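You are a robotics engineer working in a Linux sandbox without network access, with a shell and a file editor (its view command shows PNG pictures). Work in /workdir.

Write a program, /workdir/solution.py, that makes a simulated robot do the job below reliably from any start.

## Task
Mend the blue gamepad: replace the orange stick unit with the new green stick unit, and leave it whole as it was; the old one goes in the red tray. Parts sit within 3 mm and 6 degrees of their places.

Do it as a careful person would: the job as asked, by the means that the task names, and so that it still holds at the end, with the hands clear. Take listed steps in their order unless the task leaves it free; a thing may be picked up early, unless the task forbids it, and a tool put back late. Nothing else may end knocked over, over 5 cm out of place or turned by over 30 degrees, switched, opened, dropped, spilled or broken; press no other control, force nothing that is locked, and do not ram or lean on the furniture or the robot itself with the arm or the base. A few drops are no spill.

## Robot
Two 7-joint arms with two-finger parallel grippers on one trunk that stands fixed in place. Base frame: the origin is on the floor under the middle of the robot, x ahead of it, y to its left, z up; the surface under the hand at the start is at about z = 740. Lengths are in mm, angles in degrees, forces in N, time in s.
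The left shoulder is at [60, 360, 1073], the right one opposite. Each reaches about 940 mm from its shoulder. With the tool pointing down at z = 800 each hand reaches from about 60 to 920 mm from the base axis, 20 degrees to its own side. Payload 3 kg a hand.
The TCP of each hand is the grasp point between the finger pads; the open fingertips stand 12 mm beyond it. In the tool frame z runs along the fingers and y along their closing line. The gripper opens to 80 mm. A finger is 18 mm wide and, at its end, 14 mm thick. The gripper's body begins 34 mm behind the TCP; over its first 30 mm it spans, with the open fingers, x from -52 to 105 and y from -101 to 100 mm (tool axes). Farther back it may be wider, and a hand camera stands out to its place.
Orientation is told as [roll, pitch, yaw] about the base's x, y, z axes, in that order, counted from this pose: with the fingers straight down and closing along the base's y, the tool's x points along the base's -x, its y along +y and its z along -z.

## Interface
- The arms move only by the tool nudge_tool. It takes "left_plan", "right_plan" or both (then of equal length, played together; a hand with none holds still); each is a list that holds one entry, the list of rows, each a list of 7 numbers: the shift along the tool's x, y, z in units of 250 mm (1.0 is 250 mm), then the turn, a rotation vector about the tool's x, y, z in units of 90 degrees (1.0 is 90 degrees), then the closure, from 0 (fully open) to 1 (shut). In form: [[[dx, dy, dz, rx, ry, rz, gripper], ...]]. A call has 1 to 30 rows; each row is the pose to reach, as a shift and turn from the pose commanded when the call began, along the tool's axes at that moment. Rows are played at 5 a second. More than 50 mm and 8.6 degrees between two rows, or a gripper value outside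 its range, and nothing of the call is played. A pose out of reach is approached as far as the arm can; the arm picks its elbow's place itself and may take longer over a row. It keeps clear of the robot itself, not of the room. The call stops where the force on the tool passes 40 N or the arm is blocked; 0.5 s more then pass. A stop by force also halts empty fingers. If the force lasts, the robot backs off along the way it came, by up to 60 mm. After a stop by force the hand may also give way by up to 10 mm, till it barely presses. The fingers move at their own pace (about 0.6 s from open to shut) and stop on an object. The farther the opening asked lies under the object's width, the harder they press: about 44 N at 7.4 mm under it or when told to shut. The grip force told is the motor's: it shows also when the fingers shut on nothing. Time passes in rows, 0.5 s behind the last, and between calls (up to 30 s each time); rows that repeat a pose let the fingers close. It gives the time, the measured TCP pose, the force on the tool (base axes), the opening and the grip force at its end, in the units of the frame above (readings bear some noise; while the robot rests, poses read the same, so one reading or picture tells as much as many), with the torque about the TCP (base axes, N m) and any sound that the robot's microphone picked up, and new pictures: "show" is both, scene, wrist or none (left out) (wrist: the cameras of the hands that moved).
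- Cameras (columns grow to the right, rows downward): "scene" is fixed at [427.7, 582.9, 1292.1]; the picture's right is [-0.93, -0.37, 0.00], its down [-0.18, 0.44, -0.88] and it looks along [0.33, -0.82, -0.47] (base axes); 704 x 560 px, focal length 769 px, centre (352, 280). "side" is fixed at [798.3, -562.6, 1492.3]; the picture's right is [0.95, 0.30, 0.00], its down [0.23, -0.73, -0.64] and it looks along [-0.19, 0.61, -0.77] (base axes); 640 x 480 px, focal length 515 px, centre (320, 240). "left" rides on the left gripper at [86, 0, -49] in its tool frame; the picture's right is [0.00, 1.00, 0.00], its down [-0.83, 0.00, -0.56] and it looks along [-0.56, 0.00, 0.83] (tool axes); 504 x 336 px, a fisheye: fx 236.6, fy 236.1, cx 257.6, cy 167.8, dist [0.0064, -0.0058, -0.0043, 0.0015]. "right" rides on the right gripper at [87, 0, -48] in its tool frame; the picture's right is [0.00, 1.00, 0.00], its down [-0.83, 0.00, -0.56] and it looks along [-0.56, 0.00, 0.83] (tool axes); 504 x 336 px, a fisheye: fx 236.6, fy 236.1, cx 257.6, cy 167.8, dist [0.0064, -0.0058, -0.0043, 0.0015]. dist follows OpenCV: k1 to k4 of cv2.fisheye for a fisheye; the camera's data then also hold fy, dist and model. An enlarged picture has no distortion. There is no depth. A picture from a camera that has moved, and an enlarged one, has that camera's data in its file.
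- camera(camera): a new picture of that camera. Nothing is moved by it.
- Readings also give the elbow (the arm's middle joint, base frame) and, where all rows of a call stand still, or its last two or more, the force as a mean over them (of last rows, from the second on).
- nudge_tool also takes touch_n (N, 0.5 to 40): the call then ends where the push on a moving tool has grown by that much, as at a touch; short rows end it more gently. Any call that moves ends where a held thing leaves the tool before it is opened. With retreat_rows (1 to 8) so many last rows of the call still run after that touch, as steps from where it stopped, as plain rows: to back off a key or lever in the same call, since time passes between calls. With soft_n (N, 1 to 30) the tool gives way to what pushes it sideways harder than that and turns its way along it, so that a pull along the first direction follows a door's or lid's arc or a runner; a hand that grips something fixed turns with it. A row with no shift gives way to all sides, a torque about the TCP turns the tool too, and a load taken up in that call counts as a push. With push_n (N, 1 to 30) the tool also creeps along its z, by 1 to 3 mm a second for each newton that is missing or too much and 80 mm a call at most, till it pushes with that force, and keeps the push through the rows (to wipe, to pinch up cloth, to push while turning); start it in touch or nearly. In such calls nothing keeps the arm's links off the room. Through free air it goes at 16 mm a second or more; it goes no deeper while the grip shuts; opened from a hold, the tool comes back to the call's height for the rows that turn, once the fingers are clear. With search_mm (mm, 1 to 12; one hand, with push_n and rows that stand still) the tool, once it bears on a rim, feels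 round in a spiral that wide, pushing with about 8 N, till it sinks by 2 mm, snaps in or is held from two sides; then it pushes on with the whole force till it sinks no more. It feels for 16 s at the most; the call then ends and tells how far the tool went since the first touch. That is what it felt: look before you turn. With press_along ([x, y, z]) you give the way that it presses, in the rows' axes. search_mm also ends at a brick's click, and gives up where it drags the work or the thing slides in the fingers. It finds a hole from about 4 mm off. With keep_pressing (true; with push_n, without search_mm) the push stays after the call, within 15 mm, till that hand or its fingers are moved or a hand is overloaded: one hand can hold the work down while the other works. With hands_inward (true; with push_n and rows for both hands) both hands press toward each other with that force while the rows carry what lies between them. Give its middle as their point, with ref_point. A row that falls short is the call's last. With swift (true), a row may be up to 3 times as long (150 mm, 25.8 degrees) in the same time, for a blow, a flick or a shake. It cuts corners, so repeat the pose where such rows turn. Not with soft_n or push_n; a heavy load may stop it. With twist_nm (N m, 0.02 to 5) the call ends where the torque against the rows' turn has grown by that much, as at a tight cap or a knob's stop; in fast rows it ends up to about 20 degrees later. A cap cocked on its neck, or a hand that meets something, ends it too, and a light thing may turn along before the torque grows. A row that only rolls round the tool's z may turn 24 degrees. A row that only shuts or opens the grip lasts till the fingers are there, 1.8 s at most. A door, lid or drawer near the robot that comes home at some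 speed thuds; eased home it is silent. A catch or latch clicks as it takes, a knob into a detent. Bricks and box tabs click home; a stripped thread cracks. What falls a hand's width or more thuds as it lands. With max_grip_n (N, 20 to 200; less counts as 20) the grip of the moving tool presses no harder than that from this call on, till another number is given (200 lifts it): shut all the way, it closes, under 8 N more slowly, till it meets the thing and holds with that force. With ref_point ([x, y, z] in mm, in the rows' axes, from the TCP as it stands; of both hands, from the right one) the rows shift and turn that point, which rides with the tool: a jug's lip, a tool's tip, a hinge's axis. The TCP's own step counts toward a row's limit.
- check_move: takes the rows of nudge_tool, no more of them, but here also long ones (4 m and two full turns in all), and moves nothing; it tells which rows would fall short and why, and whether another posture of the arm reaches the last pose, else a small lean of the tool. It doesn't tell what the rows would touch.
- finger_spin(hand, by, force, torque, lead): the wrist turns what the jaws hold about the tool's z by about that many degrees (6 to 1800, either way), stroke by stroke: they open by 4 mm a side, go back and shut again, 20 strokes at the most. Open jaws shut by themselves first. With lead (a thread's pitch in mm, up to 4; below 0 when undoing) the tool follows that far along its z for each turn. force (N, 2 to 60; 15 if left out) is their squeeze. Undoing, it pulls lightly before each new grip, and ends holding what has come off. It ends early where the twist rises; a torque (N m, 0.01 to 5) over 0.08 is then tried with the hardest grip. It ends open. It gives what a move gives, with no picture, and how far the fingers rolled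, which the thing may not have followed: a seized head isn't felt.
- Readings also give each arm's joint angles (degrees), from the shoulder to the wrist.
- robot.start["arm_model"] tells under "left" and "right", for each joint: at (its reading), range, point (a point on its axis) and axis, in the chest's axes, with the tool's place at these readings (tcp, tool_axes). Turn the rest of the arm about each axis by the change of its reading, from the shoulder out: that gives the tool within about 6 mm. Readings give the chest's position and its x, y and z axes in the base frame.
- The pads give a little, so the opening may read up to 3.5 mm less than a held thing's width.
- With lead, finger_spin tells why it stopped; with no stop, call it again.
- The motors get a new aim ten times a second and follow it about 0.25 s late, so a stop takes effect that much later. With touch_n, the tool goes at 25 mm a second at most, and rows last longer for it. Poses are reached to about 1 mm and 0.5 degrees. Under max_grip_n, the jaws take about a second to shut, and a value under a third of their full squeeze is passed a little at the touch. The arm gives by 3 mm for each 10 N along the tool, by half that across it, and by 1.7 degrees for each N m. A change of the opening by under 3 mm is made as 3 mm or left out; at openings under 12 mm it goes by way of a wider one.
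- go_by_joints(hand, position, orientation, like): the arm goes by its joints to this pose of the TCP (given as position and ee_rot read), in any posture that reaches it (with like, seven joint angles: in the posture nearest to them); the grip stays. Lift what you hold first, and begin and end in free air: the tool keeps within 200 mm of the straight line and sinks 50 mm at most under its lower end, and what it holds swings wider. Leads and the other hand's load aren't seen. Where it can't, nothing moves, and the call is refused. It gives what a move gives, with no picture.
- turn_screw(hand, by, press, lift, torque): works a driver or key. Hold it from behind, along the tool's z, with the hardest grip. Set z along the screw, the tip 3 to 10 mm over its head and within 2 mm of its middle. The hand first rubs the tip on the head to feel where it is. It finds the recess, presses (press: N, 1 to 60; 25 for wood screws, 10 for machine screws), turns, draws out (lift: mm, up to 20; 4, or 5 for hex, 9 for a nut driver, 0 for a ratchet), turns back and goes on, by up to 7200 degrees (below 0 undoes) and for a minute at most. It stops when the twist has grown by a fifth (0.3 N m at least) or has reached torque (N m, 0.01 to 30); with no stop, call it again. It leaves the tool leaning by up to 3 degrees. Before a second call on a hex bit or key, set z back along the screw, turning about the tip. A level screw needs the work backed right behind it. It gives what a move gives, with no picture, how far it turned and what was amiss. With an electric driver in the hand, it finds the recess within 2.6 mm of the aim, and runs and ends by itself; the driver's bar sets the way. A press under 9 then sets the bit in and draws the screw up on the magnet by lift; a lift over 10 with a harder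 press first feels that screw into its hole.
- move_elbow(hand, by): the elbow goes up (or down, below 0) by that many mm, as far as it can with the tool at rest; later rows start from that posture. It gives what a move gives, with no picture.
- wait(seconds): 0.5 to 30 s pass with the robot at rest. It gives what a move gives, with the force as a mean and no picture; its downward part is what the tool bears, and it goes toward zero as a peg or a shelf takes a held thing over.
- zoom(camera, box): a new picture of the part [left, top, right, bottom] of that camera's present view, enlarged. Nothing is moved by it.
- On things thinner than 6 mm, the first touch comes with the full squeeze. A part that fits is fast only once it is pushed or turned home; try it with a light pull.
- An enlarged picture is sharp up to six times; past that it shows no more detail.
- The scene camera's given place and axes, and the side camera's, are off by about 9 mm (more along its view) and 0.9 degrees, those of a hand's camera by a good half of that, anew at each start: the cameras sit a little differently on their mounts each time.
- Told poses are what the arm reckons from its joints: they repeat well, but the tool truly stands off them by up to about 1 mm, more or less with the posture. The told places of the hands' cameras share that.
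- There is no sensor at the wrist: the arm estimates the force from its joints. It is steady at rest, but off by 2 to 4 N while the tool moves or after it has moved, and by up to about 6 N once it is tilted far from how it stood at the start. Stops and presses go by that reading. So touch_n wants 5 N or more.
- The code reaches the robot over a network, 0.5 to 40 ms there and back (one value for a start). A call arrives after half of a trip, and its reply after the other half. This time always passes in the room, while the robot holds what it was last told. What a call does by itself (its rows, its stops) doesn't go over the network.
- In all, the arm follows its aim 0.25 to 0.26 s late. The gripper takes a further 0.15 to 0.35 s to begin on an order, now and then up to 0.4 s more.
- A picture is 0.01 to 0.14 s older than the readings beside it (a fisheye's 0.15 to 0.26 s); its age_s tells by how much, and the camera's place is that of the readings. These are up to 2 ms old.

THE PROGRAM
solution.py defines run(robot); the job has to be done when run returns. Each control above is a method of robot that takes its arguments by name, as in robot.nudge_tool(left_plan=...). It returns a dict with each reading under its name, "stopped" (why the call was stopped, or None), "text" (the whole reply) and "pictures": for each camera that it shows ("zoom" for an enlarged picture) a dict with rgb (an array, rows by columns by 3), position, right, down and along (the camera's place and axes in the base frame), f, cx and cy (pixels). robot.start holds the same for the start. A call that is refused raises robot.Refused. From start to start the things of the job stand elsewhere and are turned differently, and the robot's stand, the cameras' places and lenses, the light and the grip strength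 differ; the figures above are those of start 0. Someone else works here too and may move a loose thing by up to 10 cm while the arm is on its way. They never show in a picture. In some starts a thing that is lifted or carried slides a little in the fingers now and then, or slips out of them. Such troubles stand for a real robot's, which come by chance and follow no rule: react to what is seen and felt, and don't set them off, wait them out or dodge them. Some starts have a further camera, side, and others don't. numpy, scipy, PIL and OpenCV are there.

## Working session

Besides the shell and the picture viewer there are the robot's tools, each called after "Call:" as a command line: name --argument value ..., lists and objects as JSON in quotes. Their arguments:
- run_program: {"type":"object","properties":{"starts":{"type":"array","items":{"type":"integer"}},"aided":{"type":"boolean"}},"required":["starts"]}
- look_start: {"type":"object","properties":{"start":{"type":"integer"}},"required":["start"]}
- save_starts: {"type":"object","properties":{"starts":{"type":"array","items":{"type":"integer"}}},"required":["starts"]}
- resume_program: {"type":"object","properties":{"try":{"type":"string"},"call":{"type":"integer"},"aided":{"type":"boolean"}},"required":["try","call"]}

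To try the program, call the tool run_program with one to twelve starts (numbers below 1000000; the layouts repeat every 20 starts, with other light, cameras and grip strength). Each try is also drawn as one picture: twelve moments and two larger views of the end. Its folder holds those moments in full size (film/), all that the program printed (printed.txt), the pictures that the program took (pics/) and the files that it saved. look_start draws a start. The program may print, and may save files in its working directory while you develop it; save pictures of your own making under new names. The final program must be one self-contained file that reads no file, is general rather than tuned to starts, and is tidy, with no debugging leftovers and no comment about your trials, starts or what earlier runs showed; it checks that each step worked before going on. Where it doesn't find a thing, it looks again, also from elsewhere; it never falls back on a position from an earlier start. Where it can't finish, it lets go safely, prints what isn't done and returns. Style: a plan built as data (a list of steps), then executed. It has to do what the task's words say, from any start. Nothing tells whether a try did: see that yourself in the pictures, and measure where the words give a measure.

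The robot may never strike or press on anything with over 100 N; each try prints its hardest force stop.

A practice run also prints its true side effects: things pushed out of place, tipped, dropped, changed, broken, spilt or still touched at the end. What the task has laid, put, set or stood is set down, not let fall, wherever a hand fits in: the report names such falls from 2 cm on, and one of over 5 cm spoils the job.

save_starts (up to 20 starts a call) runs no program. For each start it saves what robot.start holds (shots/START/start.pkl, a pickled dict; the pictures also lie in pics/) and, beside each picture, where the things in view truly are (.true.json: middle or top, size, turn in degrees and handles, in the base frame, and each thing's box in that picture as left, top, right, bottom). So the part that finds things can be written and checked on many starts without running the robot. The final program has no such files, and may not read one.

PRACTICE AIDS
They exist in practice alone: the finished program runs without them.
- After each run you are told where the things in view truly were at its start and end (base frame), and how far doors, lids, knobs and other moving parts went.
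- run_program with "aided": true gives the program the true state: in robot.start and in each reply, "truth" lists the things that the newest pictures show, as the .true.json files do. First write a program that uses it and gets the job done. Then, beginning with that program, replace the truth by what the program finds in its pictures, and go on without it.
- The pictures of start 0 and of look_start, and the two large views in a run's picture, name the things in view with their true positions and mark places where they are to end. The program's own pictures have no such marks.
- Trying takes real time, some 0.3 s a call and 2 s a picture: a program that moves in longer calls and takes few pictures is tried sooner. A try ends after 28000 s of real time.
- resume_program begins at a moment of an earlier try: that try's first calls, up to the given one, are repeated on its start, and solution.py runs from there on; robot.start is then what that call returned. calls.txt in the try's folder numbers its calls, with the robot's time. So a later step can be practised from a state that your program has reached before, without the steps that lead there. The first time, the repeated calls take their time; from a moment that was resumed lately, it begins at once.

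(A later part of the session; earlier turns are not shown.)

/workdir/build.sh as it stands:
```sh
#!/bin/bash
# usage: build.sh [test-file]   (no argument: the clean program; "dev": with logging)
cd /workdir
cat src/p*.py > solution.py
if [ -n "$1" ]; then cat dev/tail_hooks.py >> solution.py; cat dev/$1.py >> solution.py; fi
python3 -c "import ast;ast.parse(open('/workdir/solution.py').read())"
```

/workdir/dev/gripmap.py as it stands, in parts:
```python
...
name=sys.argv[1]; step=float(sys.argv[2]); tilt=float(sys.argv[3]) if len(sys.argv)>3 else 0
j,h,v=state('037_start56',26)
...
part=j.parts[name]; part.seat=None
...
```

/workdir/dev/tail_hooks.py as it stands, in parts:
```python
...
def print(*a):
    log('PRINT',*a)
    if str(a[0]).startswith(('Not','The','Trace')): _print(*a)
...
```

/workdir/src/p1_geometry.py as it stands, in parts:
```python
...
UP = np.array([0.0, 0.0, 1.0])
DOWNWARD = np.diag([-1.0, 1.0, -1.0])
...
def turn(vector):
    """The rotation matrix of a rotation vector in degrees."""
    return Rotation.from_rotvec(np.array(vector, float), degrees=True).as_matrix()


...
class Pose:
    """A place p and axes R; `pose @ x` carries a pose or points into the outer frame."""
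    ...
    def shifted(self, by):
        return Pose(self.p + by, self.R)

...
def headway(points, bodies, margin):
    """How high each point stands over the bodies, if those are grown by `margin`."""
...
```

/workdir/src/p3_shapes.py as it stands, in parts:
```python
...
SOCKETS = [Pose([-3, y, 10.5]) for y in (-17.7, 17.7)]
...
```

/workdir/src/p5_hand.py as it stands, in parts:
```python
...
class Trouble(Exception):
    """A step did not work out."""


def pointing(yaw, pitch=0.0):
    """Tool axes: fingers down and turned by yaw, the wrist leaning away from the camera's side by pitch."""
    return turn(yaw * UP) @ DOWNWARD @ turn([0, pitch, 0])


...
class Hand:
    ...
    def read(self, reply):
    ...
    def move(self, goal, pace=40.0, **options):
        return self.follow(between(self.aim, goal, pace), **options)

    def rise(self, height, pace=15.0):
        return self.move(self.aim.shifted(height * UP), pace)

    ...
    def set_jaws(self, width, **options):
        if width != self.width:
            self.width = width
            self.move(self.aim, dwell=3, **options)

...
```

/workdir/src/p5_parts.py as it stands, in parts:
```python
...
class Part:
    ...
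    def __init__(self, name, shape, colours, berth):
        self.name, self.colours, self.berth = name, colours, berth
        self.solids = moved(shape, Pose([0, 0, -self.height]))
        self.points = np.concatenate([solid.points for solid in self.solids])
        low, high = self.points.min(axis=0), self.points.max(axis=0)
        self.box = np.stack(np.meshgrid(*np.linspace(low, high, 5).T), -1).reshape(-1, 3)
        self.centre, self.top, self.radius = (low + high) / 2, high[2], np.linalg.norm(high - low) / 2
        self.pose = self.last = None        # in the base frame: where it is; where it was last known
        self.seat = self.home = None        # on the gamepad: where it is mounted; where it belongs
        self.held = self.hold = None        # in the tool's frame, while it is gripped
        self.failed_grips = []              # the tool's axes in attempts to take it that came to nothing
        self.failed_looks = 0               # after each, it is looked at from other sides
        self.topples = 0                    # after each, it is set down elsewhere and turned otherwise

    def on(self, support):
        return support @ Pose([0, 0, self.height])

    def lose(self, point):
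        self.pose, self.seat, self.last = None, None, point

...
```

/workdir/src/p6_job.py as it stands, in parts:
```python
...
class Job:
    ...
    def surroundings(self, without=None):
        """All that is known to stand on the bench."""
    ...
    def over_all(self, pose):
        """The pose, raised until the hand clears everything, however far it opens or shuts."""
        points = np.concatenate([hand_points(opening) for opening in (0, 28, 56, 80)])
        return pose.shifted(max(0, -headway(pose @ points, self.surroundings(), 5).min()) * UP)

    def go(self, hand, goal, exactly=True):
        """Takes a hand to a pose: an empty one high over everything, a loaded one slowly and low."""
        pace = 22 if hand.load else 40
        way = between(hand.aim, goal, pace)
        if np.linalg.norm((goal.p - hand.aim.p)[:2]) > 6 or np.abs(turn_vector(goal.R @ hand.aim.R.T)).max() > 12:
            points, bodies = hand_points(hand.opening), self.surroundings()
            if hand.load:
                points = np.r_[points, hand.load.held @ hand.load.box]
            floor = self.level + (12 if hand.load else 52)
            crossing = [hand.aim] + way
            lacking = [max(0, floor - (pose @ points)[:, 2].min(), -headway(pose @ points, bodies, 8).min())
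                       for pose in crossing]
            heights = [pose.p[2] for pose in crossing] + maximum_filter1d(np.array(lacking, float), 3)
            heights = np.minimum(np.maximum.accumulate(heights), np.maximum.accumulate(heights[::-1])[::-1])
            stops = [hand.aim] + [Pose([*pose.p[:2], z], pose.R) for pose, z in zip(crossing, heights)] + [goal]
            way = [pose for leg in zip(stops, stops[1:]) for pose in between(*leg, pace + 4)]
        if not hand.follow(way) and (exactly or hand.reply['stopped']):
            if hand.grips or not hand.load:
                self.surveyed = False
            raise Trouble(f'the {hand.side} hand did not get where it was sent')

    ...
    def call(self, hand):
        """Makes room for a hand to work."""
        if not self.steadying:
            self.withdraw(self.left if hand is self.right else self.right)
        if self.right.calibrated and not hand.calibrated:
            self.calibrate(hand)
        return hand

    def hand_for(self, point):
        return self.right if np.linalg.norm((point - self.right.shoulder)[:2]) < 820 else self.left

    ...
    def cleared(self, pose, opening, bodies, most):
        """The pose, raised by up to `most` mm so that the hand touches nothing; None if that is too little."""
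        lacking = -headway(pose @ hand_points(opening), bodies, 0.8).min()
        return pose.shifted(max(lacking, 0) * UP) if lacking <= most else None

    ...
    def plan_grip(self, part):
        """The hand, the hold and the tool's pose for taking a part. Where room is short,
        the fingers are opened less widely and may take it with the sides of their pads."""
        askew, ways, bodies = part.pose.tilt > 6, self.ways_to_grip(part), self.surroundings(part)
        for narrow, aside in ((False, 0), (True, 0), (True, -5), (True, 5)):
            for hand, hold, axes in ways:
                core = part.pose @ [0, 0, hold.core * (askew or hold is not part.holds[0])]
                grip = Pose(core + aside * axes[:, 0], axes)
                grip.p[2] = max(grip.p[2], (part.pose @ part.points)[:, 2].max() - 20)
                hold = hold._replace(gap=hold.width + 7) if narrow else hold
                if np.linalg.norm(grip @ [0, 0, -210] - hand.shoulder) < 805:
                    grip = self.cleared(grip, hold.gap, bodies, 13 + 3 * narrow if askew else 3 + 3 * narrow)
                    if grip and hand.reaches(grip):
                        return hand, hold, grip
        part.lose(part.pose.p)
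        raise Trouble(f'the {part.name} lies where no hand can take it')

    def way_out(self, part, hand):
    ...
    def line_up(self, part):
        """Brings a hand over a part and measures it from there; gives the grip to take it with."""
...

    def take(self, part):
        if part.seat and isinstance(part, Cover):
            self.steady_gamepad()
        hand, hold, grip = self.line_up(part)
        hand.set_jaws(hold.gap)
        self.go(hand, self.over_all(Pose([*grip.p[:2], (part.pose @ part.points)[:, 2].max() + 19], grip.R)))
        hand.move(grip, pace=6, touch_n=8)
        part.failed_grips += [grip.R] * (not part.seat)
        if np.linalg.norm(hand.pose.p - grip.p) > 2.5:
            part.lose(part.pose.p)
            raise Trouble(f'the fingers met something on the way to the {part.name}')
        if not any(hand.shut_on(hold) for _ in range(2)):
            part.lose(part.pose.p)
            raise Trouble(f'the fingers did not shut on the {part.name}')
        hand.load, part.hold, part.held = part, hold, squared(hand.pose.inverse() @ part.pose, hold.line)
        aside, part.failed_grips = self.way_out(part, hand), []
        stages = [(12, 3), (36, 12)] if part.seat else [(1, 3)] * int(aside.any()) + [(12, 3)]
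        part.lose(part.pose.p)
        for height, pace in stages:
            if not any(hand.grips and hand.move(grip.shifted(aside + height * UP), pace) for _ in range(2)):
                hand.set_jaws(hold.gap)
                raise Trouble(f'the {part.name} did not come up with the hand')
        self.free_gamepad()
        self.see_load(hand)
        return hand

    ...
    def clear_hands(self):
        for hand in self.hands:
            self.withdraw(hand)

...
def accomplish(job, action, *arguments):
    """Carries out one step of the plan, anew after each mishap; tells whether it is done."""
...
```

View /workdir/pics/hitches.png

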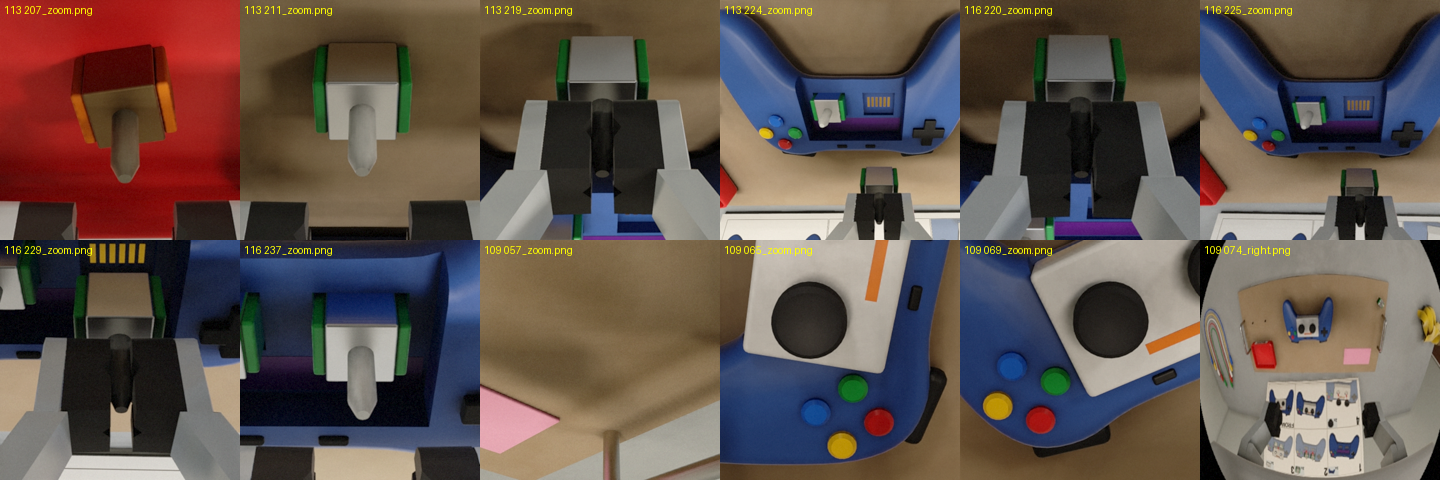

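```bash
cd /workdir && python3 - <<'E'
import re
def sub(path,old,new):
    s=open(path).read(); assert s.count(old)==1,(path,old,s.count(old)); open(path,'w').write(s.replace(old,new))
sub('src/p5_hand.py','''    """A step did not work out."""
''','''    """A step did not work out."""


class Cornered(Trouble):
    """There is no room for the fingers round a part."""
''')
sub('src/p5_parts.py','''        self.topples = 0  ''','''        self.corners = []                   # where it has lain with no room for the fingers round it
        self.topples = 0  ''')
J='src/p6_job.py'
sub(J,'''        part.lose(part.pose.p)
        raise Trouble(f'the {part.name} lies where no hand can take it')
''','''        raise Cornered(f'the {part.name} lies where no hand can take it')

    def ways_to_slide(self, part):
        """Level shifts that bring a part to where there is more room round it, the best first."""
        bodies, box = self.surroundings(part), part.pose @ part.box + 1.5 * UP
        middle = np.r_[(part.pose @ part.centre)[:2], (part.pose @ part.points)[:, 2].min()]
        headings = [turn(angle * UP)[:, 0] for angle in range(0, 360, 15)]
        rings = np.array([middle + share * part.room * heading for share in (0.5, 0.8, 1.1) for heading in headings])
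        touching, options = (headway(box, bodies, 0) < 0).sum(), []
        for heading in headings:
            for length in range(4, 49, 4):
                if (headway(box + length * heading, bodies, 0) < 0).sum() > touching:
                    break
                clutter = np.minimum(np.abs(headway(rings + length * heading, bodies, 0)), 20).mean()
                options += [(clutter + 0.02 * length, length * heading)] * (length > 8)
        return [shift for _, shift in sorted(options, key=lambda option: option[0])]

    def plan_slide(self, hand, part):
        """The tool's pose with the shut fingertips on top of a part, and the shift to slide it by."""
        bodies, points = self.surroundings(part), part.pose @ part.points
        top = points[points[:, 2] > points[:, 2].max() - 1].mean(axis=0)
        for shift in self.ways_to_slide(part)[:12]:
            for aside in ((0, 0), (-5, 0), (5, 0), (0, -9), (0, 9)):
                for yaw in (0, 90, 45, -45, -90):
                    touch = Pose(top, pointing(self.gamepad.yaw + yaw)) @ Pose([*aside, -12])
                    way = [touch.shifted(share * shift) for share in np.linspace(0, 1, 5)]
                    if all(self.cleared(pose, 0, bodies, 0) for pose in way) and all(map(hand.reaches, way[::4])):
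                        return touch, shift
        return None
''')
sub(J,'''        hand, hold, grip = self.line_up(part)
        hand.set_jaws(hold.gap)
''','''        try:
            hand, hold, grip = self.line_up(part)
        except Cornered:
            self.slide_out(part)
            raise
        hand.set_jaws(hold.gap)
''')
sub(J,'''    def take(self, part):
''','''    def slide_out(self, part):
        """Draws a cornered part into the open with the fingertips, once a second look has found it there too."""
        place, hand = part.pose.p, self.hand_for(part.pose.p)
        before = sum(np.linalg.norm(place - corner) < 6 for corner in part.corners)
        slide = before and not part.seat and self.plan_slide(hand, part)
        part.corners.append(place)
        part.failed_looks += 1
        part.lose(place)
        if slide:
            touch, shift = slide
            self.go(self.call(hand), self.over_all(touch.shifted(20 * UP)))
            hand.set_jaws(0)
            hand.move(touch.shifted(6 * UP), pace=6, touch_n=8)
            hand.move(touch.shifted(-3 * UP), pace=3, touch_n=5)
            if abs(hand.pose.p[2] - touch.p[2]) < 4:
                hand.move(hand.aim, dwell=5, push_n=3 + 3 * before)
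                hand.move(hand.aim.shifted(shift), pace=3, push_n=3 + 3 * before)
                part.lose(place + shift)
            hand.rise(20, pace=8)

    def take(self, part):
''')
sub(J,'''            raise Trouble(f'the {hand.side} hand did not get where it was sent')''','''            raise Trouble(f"the {hand.side} hand did not get there: {hand.reply['stopped'] or 'it fell short'}")''')
E
cat > dev/corner.py <<'E'

def _run(robot):
    job=Job(robot); P=job.parts
    P['old unit'].seat=P['old unit'].home=None
    P['new unit'].seat=P['new unit'].home=P['new unit'].on(SOCKETS[1])
    t=P['right thumb grip']; t.lose(np.array([564.,-265,762]))
    for h in job.hands: h.width=float(round(h.opening)); h.aim=h.pose
    job.right.rise(80)
    ok=accomplish(job,'bring','right thumb grip','home'); job.clear_hands(); print('The end',ok)
E
awk 'length>120' src/*.py; sed -n '330,350p' runs/051_start116/calls.txt | tr '\n' ';'; cat dev/gripmap.py | head -40; sed -n 1,30p dev/jb.py
```

```text
330 377.7 s zoom;331 378.8 s wait;332 379.8 s wait;333 381.7 s nudge_tool;334 382.5 s move_elbow;335 386.1 s nudge_tool;336 387.1 s wait;337 387.1 s camera;338 388.1 s wait;339 388.1 s zoom;340 390.0 s wait;341 390.1 s zoom;342 391.7 s wait;343 391.7 s zoom;344 395.1 s nudge_tool;345 397.0 s nudge_tool;346 398.0 s wait;347 398.0 s zoom;348 401.9 s nudge_tool;349 402.9 s wait;350 402.9 s zoom;exec(open('/workdir/dev/jb.py').read().split("if __name__")[0])
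import multiprocessing as mp
name=sys.argv[1]; step=float(sys.argv[2]); tilt=float(sys.argv[3]) if len(sys.argv)>3 else 0
j,h,v=state('037_start56',26)
Hand.reaches=lambda s,p:True
part=j.parts[name]; part.seat=None
if name!='new unit': j.parts['new unit'].pose=None
rng=np.random.default_rng(1)
bodies=j.surroundings(part)
def one(xy):
    x,y=xy; rng=np.random.default_rng(int(x*1000+y)%2**31)
    R=turn(rng.uniform(0,360)*UP)@turn([0,tilt,0])@turn((rng.integers(4)*90)*UP) if tilt else turn(rng.uniform(0,360)*UP)
    floor=j.level if j.board.reaches(np.array([x,y,0])) else j.level-6
    z=floor-((part.points-part.centre)@R[2]).min()
    pose=Pose(np.array([x,y,z])-R@part.centre,R)
    hull=np.concatenate([np.linspace(s.points,s.middle,4).reshape(-1,3) for s in part.solids]+[(s.points[:,None]+s.points[None]).reshape(-1,3)[::3]/2 for s in part.solids])
    if headway(pose@hull+0.3*UP,bodies,0).min()<0: return (x,y,-1,0)
    part.pose=pose; t=time.process_time()
    try:
        hand,hold,grip=j.plan_grip(part); k=2 if hold.line==LENGTHWISE else min(1,part.holds.index(hold)) if hold in part.holds else 3
    except Trouble: k=9
    return (x,y,k,time.process_time()-t)
pts=[(x,y) for x in np.arange(490,830,step) for y in np.arange(-370,270,step)]
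def near(xy):
    ring=np.array([[xy[0]+r*np.cos(a),xy[1]+r*np.sin(a),j.level+1] for r in (15,25,35,48) for a in np.arange(0,6.3,.4)])
    return headway(ring,bodies,0).min()<-3
pts=[p for p in pts if near(p)]
print(len(pts))
with mp.Pool(2) as P: res=P.map(one,pts,8)
im=np.full((700,1300,3),255,np.uint8); col={-1:(200,200,200),0:(0,170,0),1:(0,0,255),2:(0,200,200),3:(200,0,200),9:(255,0,0)}
for x,y,k,t in res: cv2.circle(im,(int((275-y)*2),int((835-x)*2)),int(step*.8),col[k],-1)
from PIL import Image; Image.fromarray(im).save('/workdir/pics/t.png')
print({k:sum(r[2]==k for r in res) for k in col},'max time',max(r[3] for r in res))
import sys; sys.path.insert(0,'/workdir/dev')
import glob,pickle,json,time,re
for _f in sorted(glob.glob('/workdir/src/p*.py')): exec(compile(open(_f).read(),_f,'exec'))
from pm import mont
_src=open('/workdir/dev/core.py').read(); exec(_src[_src.index('def draw'):])
np.set_printoptions(suppress=True,precision=2,linewidth=200)
def rundir(r):
    return glob.glob(f'/workdir/runs/{int(r):03d}_*')[0] if '_' not in str(r) else f'/workdir/runs/{r}'
class _FR:
    def __init__(s): s.start=pickle.load(open('/workdir/shots/0/start.pkl','rb'))
_fr=_FR()
def state(r,n):
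    d=pickle.load(open(f'{rundir(r)}/v{n:03d}.pkl','rb')); d['rgb']=cv2.imdecode(d['jpg'],-1)
    j=Job(_fr); P=lambda x:None if x is None else Pose(*x)
    j.gamepad=P(d['gamepad']); j.level=d['level']
    if d.get('board') is not None: j.board,j.tray=Patch(d['board']),Patch(d['tray'])
    for k,p in d['parts'].items():
        q=j.parts[k]; q.pose,q.seat,q.held,q.home,q.last=P(p['pose']),P(p['seat']),P(p['held']),P(p.get('home')),p.get('last')
    h=getattr(j,d['side']); h.pose=h.aim=P(d['tool']); h.opening=d['opening']; h.camera.pose=P(d['mount']); h.camera.gains=d['gains']; h.load=j.parts.get(d['load'])
    v=h.view(d); v.d=d; v.n=n; return j,h,v
def tags(r):
    return [(int(w[1]),w[2],' '.join(w[3:])) for w in map(str.split,open(f'{rundir(r)}/log.txt')) if w and w[0]=='view']
def shown(v,b,others=(),k=1,crop=None,gain=1.):
    o=Outline(v,b,others); o.find_edges(.6); return draw(v,[o],k,crop,gain)
def raw(v,gain=1.): return np.clip(v.rgb*gain,0,255).astype(np.uint8)
def redo(r,n,k=1):
    j,h,v=state(r,n); tag=v.d['tag']; h.look=lambda *a:v; bodies=[]
    g=globals(); f0=g['fit']
    def f(s,others=(),*a,**kw):
        o=f0(s,others,*a,**kw); bodies.append((s[0][1],others)); return o
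```

```bash
cd /workdir && ./build.sh corner && python3 - <<'E'
s=open('dev/gripmap.py').read()
s=s.replace("    except Trouble: k=9\n","""    except Trouble:
        t=time.process_time(); sl=j.plan_slide(h,part); k=9
        if sl:
            part.pose=pose.shifted(sl[1]); t1=time.process_time()
            try: j.plan_grip(part); k=7
            except Trouble: k=8
            t+=time.process_time()-t1
""").replace("9:(255,0,0)}","7:(255,160,0),8:(0,0,0),9:(255,0,0)}").replace("pics/t.png","pics/slide_'+name.split()[0]+str(int(tilt))+'.png").replace("'max time'","'(7: slid free, 8: slid but stuck, 9: no slide)',[(r[0],r[1],r[2]) for r in res if r[2]>7][:12],'max time'")
open('dev/slidemap.py','w').write(s)
E
(timeout 1500 python3 dev/slidemap.py 'right thumb grip' 9 0 > pics/sm_thumb0.txt 2>&1 &) ; sleep 1
```

```text
(no output)
```

Call:
resume_program --try "051_start116" --call 333 --aided true

```text
start 116: the program ran to its end; ended at 382 s after 0 calls; force stops 0; side effects: none; picture: runs/052_start116/film.png
truly, at the start (base frame, mm): green stick unit middle [687.0, 158.0, 761.0], turned -64.0 degrees; black thumb grip middle [626.0, -32.0, 787.0], turned -90.0 degrees; black thumb grip middle [626.0, -67.0, 787.0], turned -90.0 degrees; stick cover middle [629.0, -50.0, 771.0], turned -90.0 degrees; mend tray top [710.0, -245.0, 750.0], turned -90.0 degrees; red tray middle [710.0, -245.0, 757.0], turned -90.0 degrees; blue gamepad middle [622.0, -50.0, 760.0], turned -90.0 degrees; brown work board middle [650.0, -50.0, 762.0], turned -90.0 degrees; blue jack plug middle [738.0, -476.0, 746.0], turned -90.0 degrees; blue patch lead middle [603.0, -578.0, 742.0]; yellow patch lead middle [628.0, -578.0, 742.0]; white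 patch lead middle [654.0, -578.0, 742.0]; yellow jack plug middle [766.0, -494.0, 746.0], turned -90.0 degrees; red patch lead middle [681.0, -578.0, 742.0]; green patch lead middle [708.0, -578.0, 742.0]; white jack plug middle [794.0, -512.0, 746.0], turned -90.0 degrees
truly, at the end (base frame, mm): green stick unit middle [626.0, -32.0, 772.0], turned -90.0 degrees; green stick unit middle [626.0, -68.0, 772.0], turned -90.0 degrees; black thumb grip middle [626.0, -33.0, 787.0], turned -90.0 degrees; black thumb grip middle [644.0, -299.0, 754.0], turned -89.0 degrees; stick cover middle [629.0, -50.0, 771.0], turned -90.0 degrees; orange stick unit middle [709.0, -242.0, 765.0], turned -90.0 degrees; mend tray top [710.0, -245.0, 750.0], turned -90.0 degrees; red tray middle [710.0, -245.0, 757.0], turned -90.0 degrees; blue gamepad middle [622.0, -50.0, 760.0], turned -90.0 degrees; brown work board middle [650.0, -50.0, 762.0], turned -90.0 degrees; yellow cloth middle [599.0, 501.0, 763.0], its own corners [[598.0, 508.0, 741.0], [569.0, 407.0, 741.0], [582.0, 477.0, 800.0], [620.0, 619.0, 741.0]], 22% lying open; blue jack plug middle [738.0, -476.0, 746.0], turned -90.0 degrees; yellow jack plug middle [766.0, -494.0, 746.0], turned -90.0 degrees; blue patch lead middle [603.0, -578.0, 742.0]; yellow patch lead middle [628.0, -578.0, 742.0]; white patch lead middle [654.0, -578.0, 742.0]
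KeyError: 'left'
```

```bash
cd /workdir && cat pics/sm_thumb0.txt; pgrep -af slidemap | head -3; cat > dev/corner.py <<'E'

def _fresh(robot):
    for k in range(2):
        r=dict(robot.wait(seconds=0.5)); r['pictures']={s:robot.camera(camera=s)['pictures'][s] for s in('left','right')}
        robot.start=r; job=Job(robot)
        for h in job.hands: h.width=float(round(h.opening))
        if not k:
            job.right.rise(80); job.right.move(Pose([600,-270,1045],DOWNWARD)); job.right.set_jaws(80); job.left.set_jaws(80)
    return job
def _run(robot):
    job=_fresh(robot); P=job.parts
    P['old unit'].seat=P['old unit'].home=None
    P['new unit'].seat=P['new unit'].home=P['new unit'].on(SOCKETS[1])
    t=P['right thumb grip']; t.lose(np.array([564.,-265,762]))
    ok=accomplish(job,'bring','right thumb grip','home'); job.clear_hands(); print('The end',ok)
E
./build.sh corner; diff <(cat old/src_v7/p*.py) <(cat src/p*.py) | grep -c '^[<>]'
```

```text
1781
{-1: 823, 0: 921, 1: 0, 2: 0, 3: 28, 7: 9, 8: 0, 9: 0} (7: slid free, 8: slid but stuck, 9: no slide) [] max time 14.017139928
64
```

Call:
resume_program --try "051_start116" --call 333 --aided true

```text
start 116: the program ran to its end; ended at 941 s after 395 calls; force stops 0; side effects: none; picture: runs/053_start116/film.png
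truly, at the start (base frame, mm): green stick unit middle [687.0, 158.0, 761.0], turned -64.0 degrees; black thumb grip middle [626.0, -32.0, 787.0], turned -90.0 degrees; black thumb grip middle [626.0, -67.0, 787.0], turned -90.0 degrees; stick cover middle [629.0, -50.0, 771.0], turned -90.0 degrees; mend tray top [710.0, -245.0, 750.0], turned -90.0 degrees; red tray middle [710.0, -245.0, 757.0], turned -90.0 degrees; blue gamepad middle [622.0, -50.0, 760.0], turned -90.0 degrees; brown work board middle [650.0, -50.0, 762.0], turned -90.0 degrees; blue jack plug middle [738.0, -476.0, 746.0], turned -90.0 degrees; blue patch lead middle [603.0, -578.0, 742.0]; yellow patch lead middle [628.0, -578.0, 742.0]; white patch lead middle [654.0, -578.0, 742.0]; yellow jack plug middle [766.0, -494.0, 746.0], turned -90.0 degrees; red patch lead middle [681.0, -578.0, 742.0]; green patch lead middle [708.0, -578.0, 742.0]; white jack plug middle [794.0, -512.0, 746.0], turned -90.0 degrees
truly, at the end (base frame, mm): green stick unit middle [626.0, -32.0, 772.0], turned -90.0 degrees; green stick unit middle [626.0, -67.0, 772.0], turned -90.0 degrees; black thumb grip middle [626.0, -32.0, 787.0], turned -90.0 degrees; black thumb grip middle [626.0, -67.0, 787.0], turned 62.0 degrees; stick cover middle [629.0, -50.0, 771.0], turned -90.0 degrees; orange stick unit middle [709.0, -242.0, 765.0], turned -90.0 degrees; mend tray top [710.0, -245.0, 750.0], turned -90.0 degrees; yellow cloth middle [599.0, 501.0, 763.0], its own corners [[598.0, 508.0, 741.0], [569.0, 407.0, 741.0], [582.0, 477.0, 800.0], [620.0, 619.0, 741.0]], 22% lying open; blue patch lead middle [603.0, -578.0, 742.0]; yellow patch lead middle [628.0, -578.0, 742.0]; white patch lead middle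 [654.0, -578.0, 742.0]; red patch lead middle [681.0, -578.0, 742.0]; blue jack plug middle [738.0, -476.0, 746.0], turned -90.0 degrees; green patch lead middle [708.0, -578.0, 742.0]; red tray middle [710.0, -245.0, 757.0], turned -90.0 degrees; yellow jack plug middle [766.0, -494.0, 746.0], turned -90.0 degrees
The end True
```

```bash
cd /workdir && grep -E '!!!!!|push_n|touch_n|ident 0\.[7-9]|ident 1|=====|max_grip' runs/053_start116/log.txt | sed -E 's/ E \[[^]]*\]//; s/\[.stopped.*touch.\]/STOP/; s/ +/ /g' | cut -c1-170
```

```text
===== right thumb grip home
 ident 1.00/88 [ 643.8 -298.5 755.3] y0 t0 black[644,-299,754]y-89t0 0.8s
 ident 0.85/174 [ 644. -298.6 754.2] y2 t0 black[644,-299,754]y-89t0 2.7s
!!!!! the right thumb grip lies where no hand can take it
===== right thumb grip home
 ident 0.99/96 [ 643.3 -298.5 763.1] y3 t171 black[644,-299,754]y-89t0 0.6s
 ident 0.99/173 [ 644. -298.6 754.3] y7 t0 black[644,-299,754]y-89t0 2.6s
!!!!! the right thumb grip lies where no hand can take it
#67 t488 r 4 [ 644. -298.5 781.8] y90p0 err [0.5 0.2 0.3] 0.2 F [0 1 1] o 0.0 g 28.1 touch_n=8 
#68 t489 r 4 [ 644. -298.5 772.8] y90p0 err [ 0.1 -0.2 0.4] 0.2 F [-1 0 3] o 0.0 g 28.0 touch_n=5 
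#69 t491 r 1 [ 644. -298.6 772.9] y90p0 err [-0.1 0.3 -0.5] 0.1 F [-2 0 6] o 0.0 g 28.6 push_n=6 
#70 t493 r 9 [ 631.9 -277.5 772.4] y90p0 err [ 0.1 2.7 -0.4] 0.3 F [0 2 5] o 0.0 g 27.8 push_n=6 
===== right thumb grip home
 ident 0.98/89 [ 638.3 -290.6 755.6] y128 t64 black[639,-291,755]y-110t64 0.9s
 ident 0.94/88 [ 638.8 -289.9 755.8] y111 t64 black[639,-291,755]y-110t64 0.7s
 ident 0.94/96 [ 637.7 -290.9 757.7] y107 t103 black[639,-291,755]y-110t64 0.7s
 ident 0.93/104 [ 638.1 -290.7 755.3] y112 t64 black[639,-291,755]y-110t64 0.8s
 ident 0.82/173 [ 639.1 -290.4 754.5] y132 t62 black[639,-291,755]y-110t64 2.8s
 ident 0.82/172 [ 638.9 -290.4 754.6] y119 t62 black[639,-291,755]y-110t64 2.6s
 ident 0.82/172 [ 638.9 -290.4 754.6] y119 t62 black[639,-291,755]y-110t64 7.0s
#285 t815 r 7 [ 633.1 -283.3 763.3] y-45p-10 err [0.4 0.1 0.1] 0.3 F [0 1 2] o 26.2 g 0.0 touch_n=8 
#286 t816 r 1 [ 633.2 -283.3 763.3] y-45p-10 err [0.3 0.1 0.1] 0.2 F [0 1 2] o 19.2 g 3.6 max_grip_n=45 
#296 t828 r 3 [ 563.9 -262.6 770. ] y90p50 err [-0. 0.4 -0.3] 0.2 F [0 2 2] o 19.2 g 3.3 touch_n=7 
#308 t840 r 4 [ 566.8 -268.6 767.1] y90p0 err [-0.1 0.4 0.4] 0.2 F [0 0 0] o 36.3 g 0.1 touch_n=8 
#309 t842 r 1 [ 566.8 -268.5 767.2] y90p0 err [-0.1 0.3 0.4] 0.1 F [0 0 1] o 18.8 g 3.1 max_grip_n=45 
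#324 t855 r 4 [625.8 -67.1 794.1] y90p4 err [-0.1 0.6 1.3] 0.1 F [1 1 5] o 19.0 g 3.1 touch_n=7 
#331 t863 r 5 [625.9 -68.1 804.7] y90p0 err [ 0.4 -0.1 8.4] 0.4 F [ 0 -2 2] o 0.0 g 27.6 touch_n=6 STOP
#332 t866 r 1 [626.3 -68.2 813.1] y90p0 err [ 0. -0.3 -1.1] 0.2 F [-1 -3 7] o 0.0 g 28.0 push_n=8 
!!!!! the right thumb grip is not seen in its place
===== right thumb grip home
 ident 0.95/86 [625.4 -65.3 789.8] y-6 t15 green[626,-67,772]y-90t0 black[626,-66,789]y61t15 stick[629,-50,771]y-90t0 0.9s
 ident 0.95/166 [626.1 -65.4 789.2] y-3 t16 green[626,-67,772]y-90t0 black[626,-66,789]y61t15 stick[629,-50,771]y-90t0 3.5s
#364 t906 r 5 [626.2 -64.3 794.9] y90p10 err [-0.2 0.3 -0.3] 0.2 F [1 1 1] o 36.3 g 0.0 touch_n=8 
#365 t908 r 1 [626.1 -64.2 794.8] y90p10 err [-0.1 0.2 -0.2] 0.2 F [1 1 1] o 20.3 g 7.4 max_grip_n=45 
#380 t919 r 4 [625.3 -66.3 791.5] y90p-7 err [ 0.6 -0.9 2.2] 0.2 F [ 1 -3 7] o 20.3 g 8.3 touch_n=7 
#387 t928 r 6 [625.4 -68. 804.6] y90p0 err [-0.3 -0.3 2.1] 0.2 F [0 0 1] o 0.0 g 24.9 touch_n=6 STOP
#388 t931 r 1 [625.1 -68.3 806.7] y90p0 err [ 0.4 0.4 -1.3] 0.1 F [0 0 8] o 0.0 g 24.8 push_n=8 
```

```bash
cd /workdir && awk '/^#70 /{p=1} /^#286 /{p=0} p' runs/053_start116/log.txt | sed -E 's/ E \[[^]]*\]//; s/ +/ /g; s/black\[[^]]*\]y-?[0-9]*t[0-9]*//; s/ err.*//' | cut -c1-90 | head -50; awk '{c[$4]++} END{for(k in c) print k,c[k]}' runs/053_start116/calls.txt; awk 'NR>1 && $2-p>8{print prev " -> " $0} {p=$2; prev=$0}' runs/053_start116/calls.txt | head -20
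```

```text
#70 t493 r 9 [ 631.9 -277.5 772.4] y90p0
#71 t495 r 3 [ 632. -274.8 792. ] y90p-0
PRINT Hitch: the right thumb grip lies where no hand can take it
#74 t498 r 6 [ 632.1 -277.1 830.8] y90p-0
#77 t504 r 14 [589. -49.7 996.6] y0p0
 view 17 right lookouts<<genexpr>
 fit 0.93/240 [649.6 -49. 746.8] y0.1 t0.0
#80 t507 r 6 [620.4 -49.6 851.8] y-0p0
 view 18 right see_gamepad<visit_gamepad
 fit 0.93/680 [628.8 -50.1 746.7] y0.0 t0.0
===== right thumb grip home
#84 t512 r 9 [ 592. -277.7 926.8] y0p0
 view 19 right lookouts<search
 view 20 right candidates:right_thumb_grip<search
 ident 0.98/89 [ 638.3 -290.6 755.6] y128 t64  0.9s
#89 t517 r 6 [ 638.3 -290.6 803. ] y-10p-15
#90 t519 r 1 [ 638.3 -290.4 803. ] y-10p-15
 view 21 right examine:right_thumb_grip<search
#93 t524 r 15 [ 638.3 -290.6 794.7] y80p-15
 view 22 right examine:right_thumb_grip<search
 ident 0.49/188 [ 637. -289.6 756.1] y-95 t170  2.8s
 ident 0.57/173 [ 636.4 -288.5 754.5] y2 t8  2.6s
 ident 0.66/177 [ 637.2 -292.2 748.7] y87 t32  6.5s
#98 t542 r 13 [ 552. -277.7 996.8] y0p0
 view 23 right lookouts<search
 view 24 right candidates:right_thumb_grip<search
 ident 0.94/88 [ 638.8 -289.9 755.8] y111 t64  0.7s
 view 25 right candidates:right_thumb_grip<search
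 ident 0.46/95 [ 653.8 -255.1 776.6] y17 t167 0.7s
 view 26 right candidates:right_thumb_grip<search
 ident 0.53/90 [ 709.6 -242.9 759.6] y179 t71 orange[709,-242,765]y-90t0 0.8s
 view 27 right candidates:right_thumb_grip<search
 ident 0.51/95 [ 575.5 -336.8 752.7] y89 t99 0.8s
 view 28 right candidates:right_thumb_grip<search
 ident 0.52/89 [ 638.2 -132.3 776.7] y-1 t9 0.8s
 view 29 right candidates:right_thumb_grip<search
 ident 0.55/44 [642.5 -17.2 779.4] y20 t170 green[626,-32,772]y-90t0  0.9s
 view 30 right candidates:right_thumb_grip<search
 ident 0.64/76 [617.7 -35.5 808.3] y-84 t95  0.9s
 view 31 right candidates:right_thumb_grip<search
 ident 0.00/39 [ 633.4 -127.7 756.3] y1 t2 0.6s
 view 32 right candidates:right_thumb_grip<search
 ident 0.00/43 [ 581.5 -127. 755.7] y-85 t178 0.6s
 view 33 right candidates:right_thumb_grip<search
 ident 0.00/36 [ 645.9 -120.6 754.7] y-139 t62 0.7s
 view 34 right candidates:right_thumb_grip<search
 ident 0.00/48 [ 575.2 -125.1 756.4] y-9 t174 0.7s
 view 35 right candidates:right_thumb_grip<search
 ident 0.44/91 [ 658.2 -126.3 776.5] y-1 t9 0.9s
 view 36 right candidates:right_thumb_grip<search
camera 17
wait 193
zoom 168
check_move 67
nudge_tool 262
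move_elbow 21
380 440.2 s zoom -> 381 451.7 s wait
395 470.1 s zoom -> 396 480.5 s check_move
428 524.8 s zoom -> 429 538.3 s move_elbow
475 592.7 s zoom -> 476 607.4 s nudge_tool
481 613.3 s zoom -> 482 626.4 s move_elbow
564 716.2 s zoom -> 565 726.8 s move_elbow
604 766.1 s zoom -> 605 781.3 s nudge_tool
610 787.2 s zoom -> 611 802.0 s check_move
```

```bash
cd /workdir; ls; cat build.sh; wc -l src/* solution.py; grep -n "corners" -r src
```

```text
build.sh
dev
old
pics
runs
shots
solution.py
src
start0
summ.py
#!/bin/bash
# usage: build.sh [test-file]   (no argument: the clean program; "dev": with logging)
cd /workdir
cat src/p*.py > solution.py
if [ -n "$1" ]; then cat dev/tail_hooks.py >> solution.py; cat dev/$1.py >> solution.py; fi
python3 -c "import ast;ast.parse(open('/workdir/solution.py').read())"
   125 src/p1_geometry.py
   249 src/p2_vision.py
    71 src/p3_shapes.py
   100 src/p4_finding.py
   125 src/p5_hand.py
    86 src/p5_parts.py
   750 src/p6_job.py
  1611 solution.py
  3117 total
src/p5_parts.py:44:        self.corners = []                   # where it has lain with no room for the fingers round it
src/p6_job.py:527:        before = sum(np.linalg.norm(place - corner) < 6 for corner in part.corners)
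src/p6_job.py:529:        part.corners.append(place)
```

```bash
cd /workdir; sed -n 440,640p src/p6_job.py
```

```text
            shifts += [turn(angle * UP) @ [8, 0, 0] for angle in range(0, 360, 30)]
        points = np.r_[points, hand.pose @ hand_points(hand.opening)]
        return min(shifts, key=lambda shift: sum((headway(points + shift, bodies, margin) < 0).sum()
                                                 for margin in (0, 1, 2)))

    def placements(self, hand, where):
        """Poses in which a hand can set its part down, the best first."""
        part = hand.load
        lean = pitch_of(part.held.R[:, 2])
        if where == 'board':
            berths = np.roll((part.berth, *SPARE_BERTHS), -part.topples, axis=0)
            places = [part.on(self.bare_place(part, berth)) for berth in berths]
            pitches = {np.clip(lean, low, high) for low, high in zip(PITCHES[:3], PITCHES[::-1])}
        else:
            places = [self.gamepad @ part.home if where == 'home' else
                      part.on(upright([*self.tray.pose.p[:2], self.level + 4], self.gamepad.yaw))]
            pitches = [lean] if abs(lean) < 26 and part.hold is part.holds[0] else []
        twist = (Pose(R=pointing(0, lean)) @ part.held).yaw if part.period else -part.yaw
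        step = part.period if part.period and where == 'home' else 15
        options = [(40 * rank + 4 * abs(lean - pitch) + 0.5 * abs(wrap(spin, 180)) + 0.1 * abs(yaw - part.yaw),
                    place, pointing(yaw, pitch))
                   for rank, place in enumerate(places) for pitch in pitches for spin in range(0, 360, step)
                   for yaw in [wrap(place.yaw - twist + spin)] if abs(yaw) < 105]
        bodies = self.surroundings()
        for _, place, axes in sorted(options, key=lambda option: option[0]):
            carried = Pose(R=axes) @ part.held
            shift = place @ part.centre - carried @ part.centre
            shift[2] = place.p[2] - part.height - (carried @ part.points)[:, 2].min()
            goal = Pose(shift, axes)
            cleared = self.cleared(goal, part.hold.gap, bodies, 6 if where == 'board' else 2.5)
            if cleared and hand.reaches(cleared):
                yield cleared if where == 'board' else goal

    def placement(self, hand, where):
        goal = next(self.placements(hand, where), None)
        if not goal:
            raise Trouble(f'the {hand.load.name} cannot be set down as it is held')
        return goal

    # ------------------------------------------------------------ handling

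    def steady_gamepad(self):
        """The left hand presses the gamepad down on the bare shell beside the cover."""
        hand = self.left
        self.visit_gamepad()
        self.withdraw(self.right)
        hand.set_jaws(0)
        axes = pointing(self.gamepad.yaw + 90, 60)
        touch = Pose(self.gamepad @ [-18, 49, 26] - 12 * axes[:, 2] + 9 * axes[:, 0], axes)
        self.go(hand, touch.shifted([0, 60, 120]))
        self.steadying = True
        hand.move(touch.shifted(8 * UP))
        hand.move(touch.shifted(-3 * UP), pace=3, touch_n=5)
        hand.move(hand.aim, dwell=8, push_n=24, keep_pressing=True, press_along=list(axes.T @ -UP))
        if abs(hand.pose.p[2] - touch.p[2]) > 5:
            self.surveyed = False
            raise Trouble('the left hand does not rest on the gamepad')

    def free_gamepad(self):
        if self.steadying:
            self.steadying = False
            self.left.rise(28, pace=8)
            self.left.move(self.left.aim.shifted([0, 60, 100]))
            self.withdraw(self.left)

    def line_up(self, part):
        """Brings a hand over a part and measures it from there; gives the grip to take it with."""
        hand, hold, grip = self.plan_grip(part)
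        for _ in range(3):
            top = (part.pose @ part.points)[:, 2].max()
            pitch = pitch_of(grip.R[2])
            hover = Pose([*grip.p[:2], top + 24], grip.R @ turn([0, np.clip(pitch, -15, 15) - pitch, 0]))
            self.go(self.call(hand), self.over_all(hover), exactly=False)
            hand.set_jaws(hold.gap)
            if part.seat:
                self.see_gamepad(hand)
            elif not self.see_part(hand, part):
                part.lose(part.pose.p)
                raise Trouble(f'the {part.name} is no longer where it was')
            looker, (hand, hold, grip) = hand, self.plan_grip(part)
            if hand is looker and np.linalg.norm((grip.p - hover.p)[:2]) < 4:
                break
        return self.call(hand), hold, grip

    def slide_out(self, part):
        """Draws a cornered part into the open with the fingertips, once a second look has found it there too."""
        place, hand = part.pose.p, self.hand_for(part.pose.p)
        before = sum(np.linalg.norm(place - corner) < 6 for corner in part.corners)
        slide = before and not part.seat and self.plan_slide(hand, part)
        part.corners.append(place)
        part.failed_looks += 1
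        part.lose(place)
        if slide:
            touch, shift = slide
            self.go(self.call(hand), self.over_all(touch.shifted(20 * UP)))
            hand.set_jaws(0)
            hand.move(touch.shifted(6 * UP), pace=6, touch_n=8)
            hand.move(touch.shifted(-3 * UP), pace=3, touch_n=5)
            if abs(hand.pose.p[2] - touch.p[2]) < 4:
                hand.move(hand.aim, dwell=5, push_n=3 + 3 * before)
                hand.move(hand.aim.shifted(shift), pace=3, push_n=3 + 3 * before)
                part.lose(place + shift)
            hand.rise(20, pace=8)

    def take(self, part):
        if part.seat and isinstance(part, Cover):
            self.steady_gamepad()
        try:
            hand, hold, grip = self.line_up(part)
        except Cornered:
            self.slide_out(part)
            raise
        hand.set_jaws(hold.gap)
        self.go(hand, self.over_all(Pose([*grip.p[:2], (part.pose @ part.points)[:, 2].max() + 19], grip.R)))
        hand.move(grip, pace=6, touch_n=8)
        part.failed_grips += [grip.R] * (not part.seat)
        if np.linalg.norm(hand.pose.p - grip.p) > 2.5:
            part.lose(part.pose.p)
            raise Trouble(f'the fingers met something on the way to the {part.name}')
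        if not any(hand.shut_on(hold) for _ in range(2)):
            part.lose(part.pose.p)
            raise Trouble(f'the fingers did not shut on the {part.name}')
        hand.load, part.hold, part.held = part, hold, squared(hand.pose.inverse() @ part.pose, hold.line)
        aside, part.failed_grips = self.way_out(part, hand), []
        stages = [(12, 3), (36, 12)] if part.seat else [(1, 3)] * int(aside.any()) + [(12, 3)]
        part.lose(part.pose.p)
        for height, pace in stages:
            if not any(hand.grips and hand.move(grip.shifted(aside + height * UP), pace) for _ in range(2)):
                hand.set_jaws(hold.gap)
                raise Trouble(f'the {part.name} did not come up with the hand')
        self.free_gamepad()
        self.see_load(hand)
        return hand

    def put(self, hand, where):
        part = hand.load
        lift = {'home': part.lift, 'tray': 24, 'board': 12}[where]
        hover = self.placement(hand, where).shifted(lift * UP)
        if where == 'home':
            self.go(hand, hover.shifted(-1.75 * part.lift * hover.R[:, 0] + 30 * UP), exactly=False)
            self.see_gamepad(hand)
            hover = self.placement(hand, where).shifted(lift * UP)
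        self.go(hand, hover)
        if where == 'tray' and not self.see_tray(hand, hand.pose @ part.held @ part.centre):
            self.surveyed = False
            raise Trouble('the tray is not where it was')
        self.see_load(hand)
        goal = self.placement(hand, where)
        self.go(hand, goal.shifted((lift - 3) * UP))
        hand.move(goal.shifted(-1.5 * UP), pace=4, touch_n=7)
        allowed = goal.p[2] + (part.proud if where == 'home' else 12)
        for feeling in ({}, {'search_mm': 2}) if where == 'home' else ():
            if hand.grips and hand.pose.p[2] > allowed:
                hand.push(12, **feeling)
        if not hand.grips or hand.pose.p[2] > allowed:
            if hand.grips and where != 'home':
                self.surveyed = False
            raise Trouble(f'the {part.name} did not go down into its place')
        self.release(hand, goal @ part.held)
        if where == 'home':
            self.seat(hand, part)

    def release(self, hand, place):
        """Lets go of the part at a place and sees that it stays there."""
        part = hand.load
        hand.set_jaws(part.hold.gap)
        hand.rise((place @ part.points)[:, 2].max() + 24 - hand.aim.p[2])
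        hand.load, part.pose = None, upright(place.p, place.yaw)
        if place.tilt < 20 and self.see_part(hand, part):
            part.topples = 0
            return
        part.topples += 1
        part.lose(place.p)
        hand.set_jaws(part.hold.shut)
        if hand.grips:
            hand.load = part
            raise Trouble(f'the {part.name} clings to a finger')

    def seat(self, hand, part):
        """Presses on top of a part on the gamepad with the shut fingers, and checks how it sits."""
        home = self.gamepad @ part.home
        if part.pose and part.press and part.lies_at(home, 7, 10):
            top = Pose(home @ [0, 0, part.top + 12], hand.aim.R @ turn([0, -pitch_of(hand.aim.R[2]), 0]))
            hand.set_jaws(0)
            self.go(hand, top.shifted(12 * UP))
            hand.move(top.shifted(-3 * UP), pace=3, touch_n=6)
            if isinstance(part, Cover):
                for force in (part.press, 30, 30):
                    if not hand.snapped:
                        hand.push(force, soft_n=1.5)
            else:
                hand.push(part.press)
            hand.move(top.shifted(16 * UP), pace=15)
            hand.set_jaws(60)
            part.pose = home
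            if not self.see_part(hand, part):
                part.pose = None
        if not (part.pose and part.lies_at(home, 2.2, 5)):
            part.lose(home.p)
            raise Trouble(f'the {part.name} is not seen in its place')
        part.seat = part.home
```

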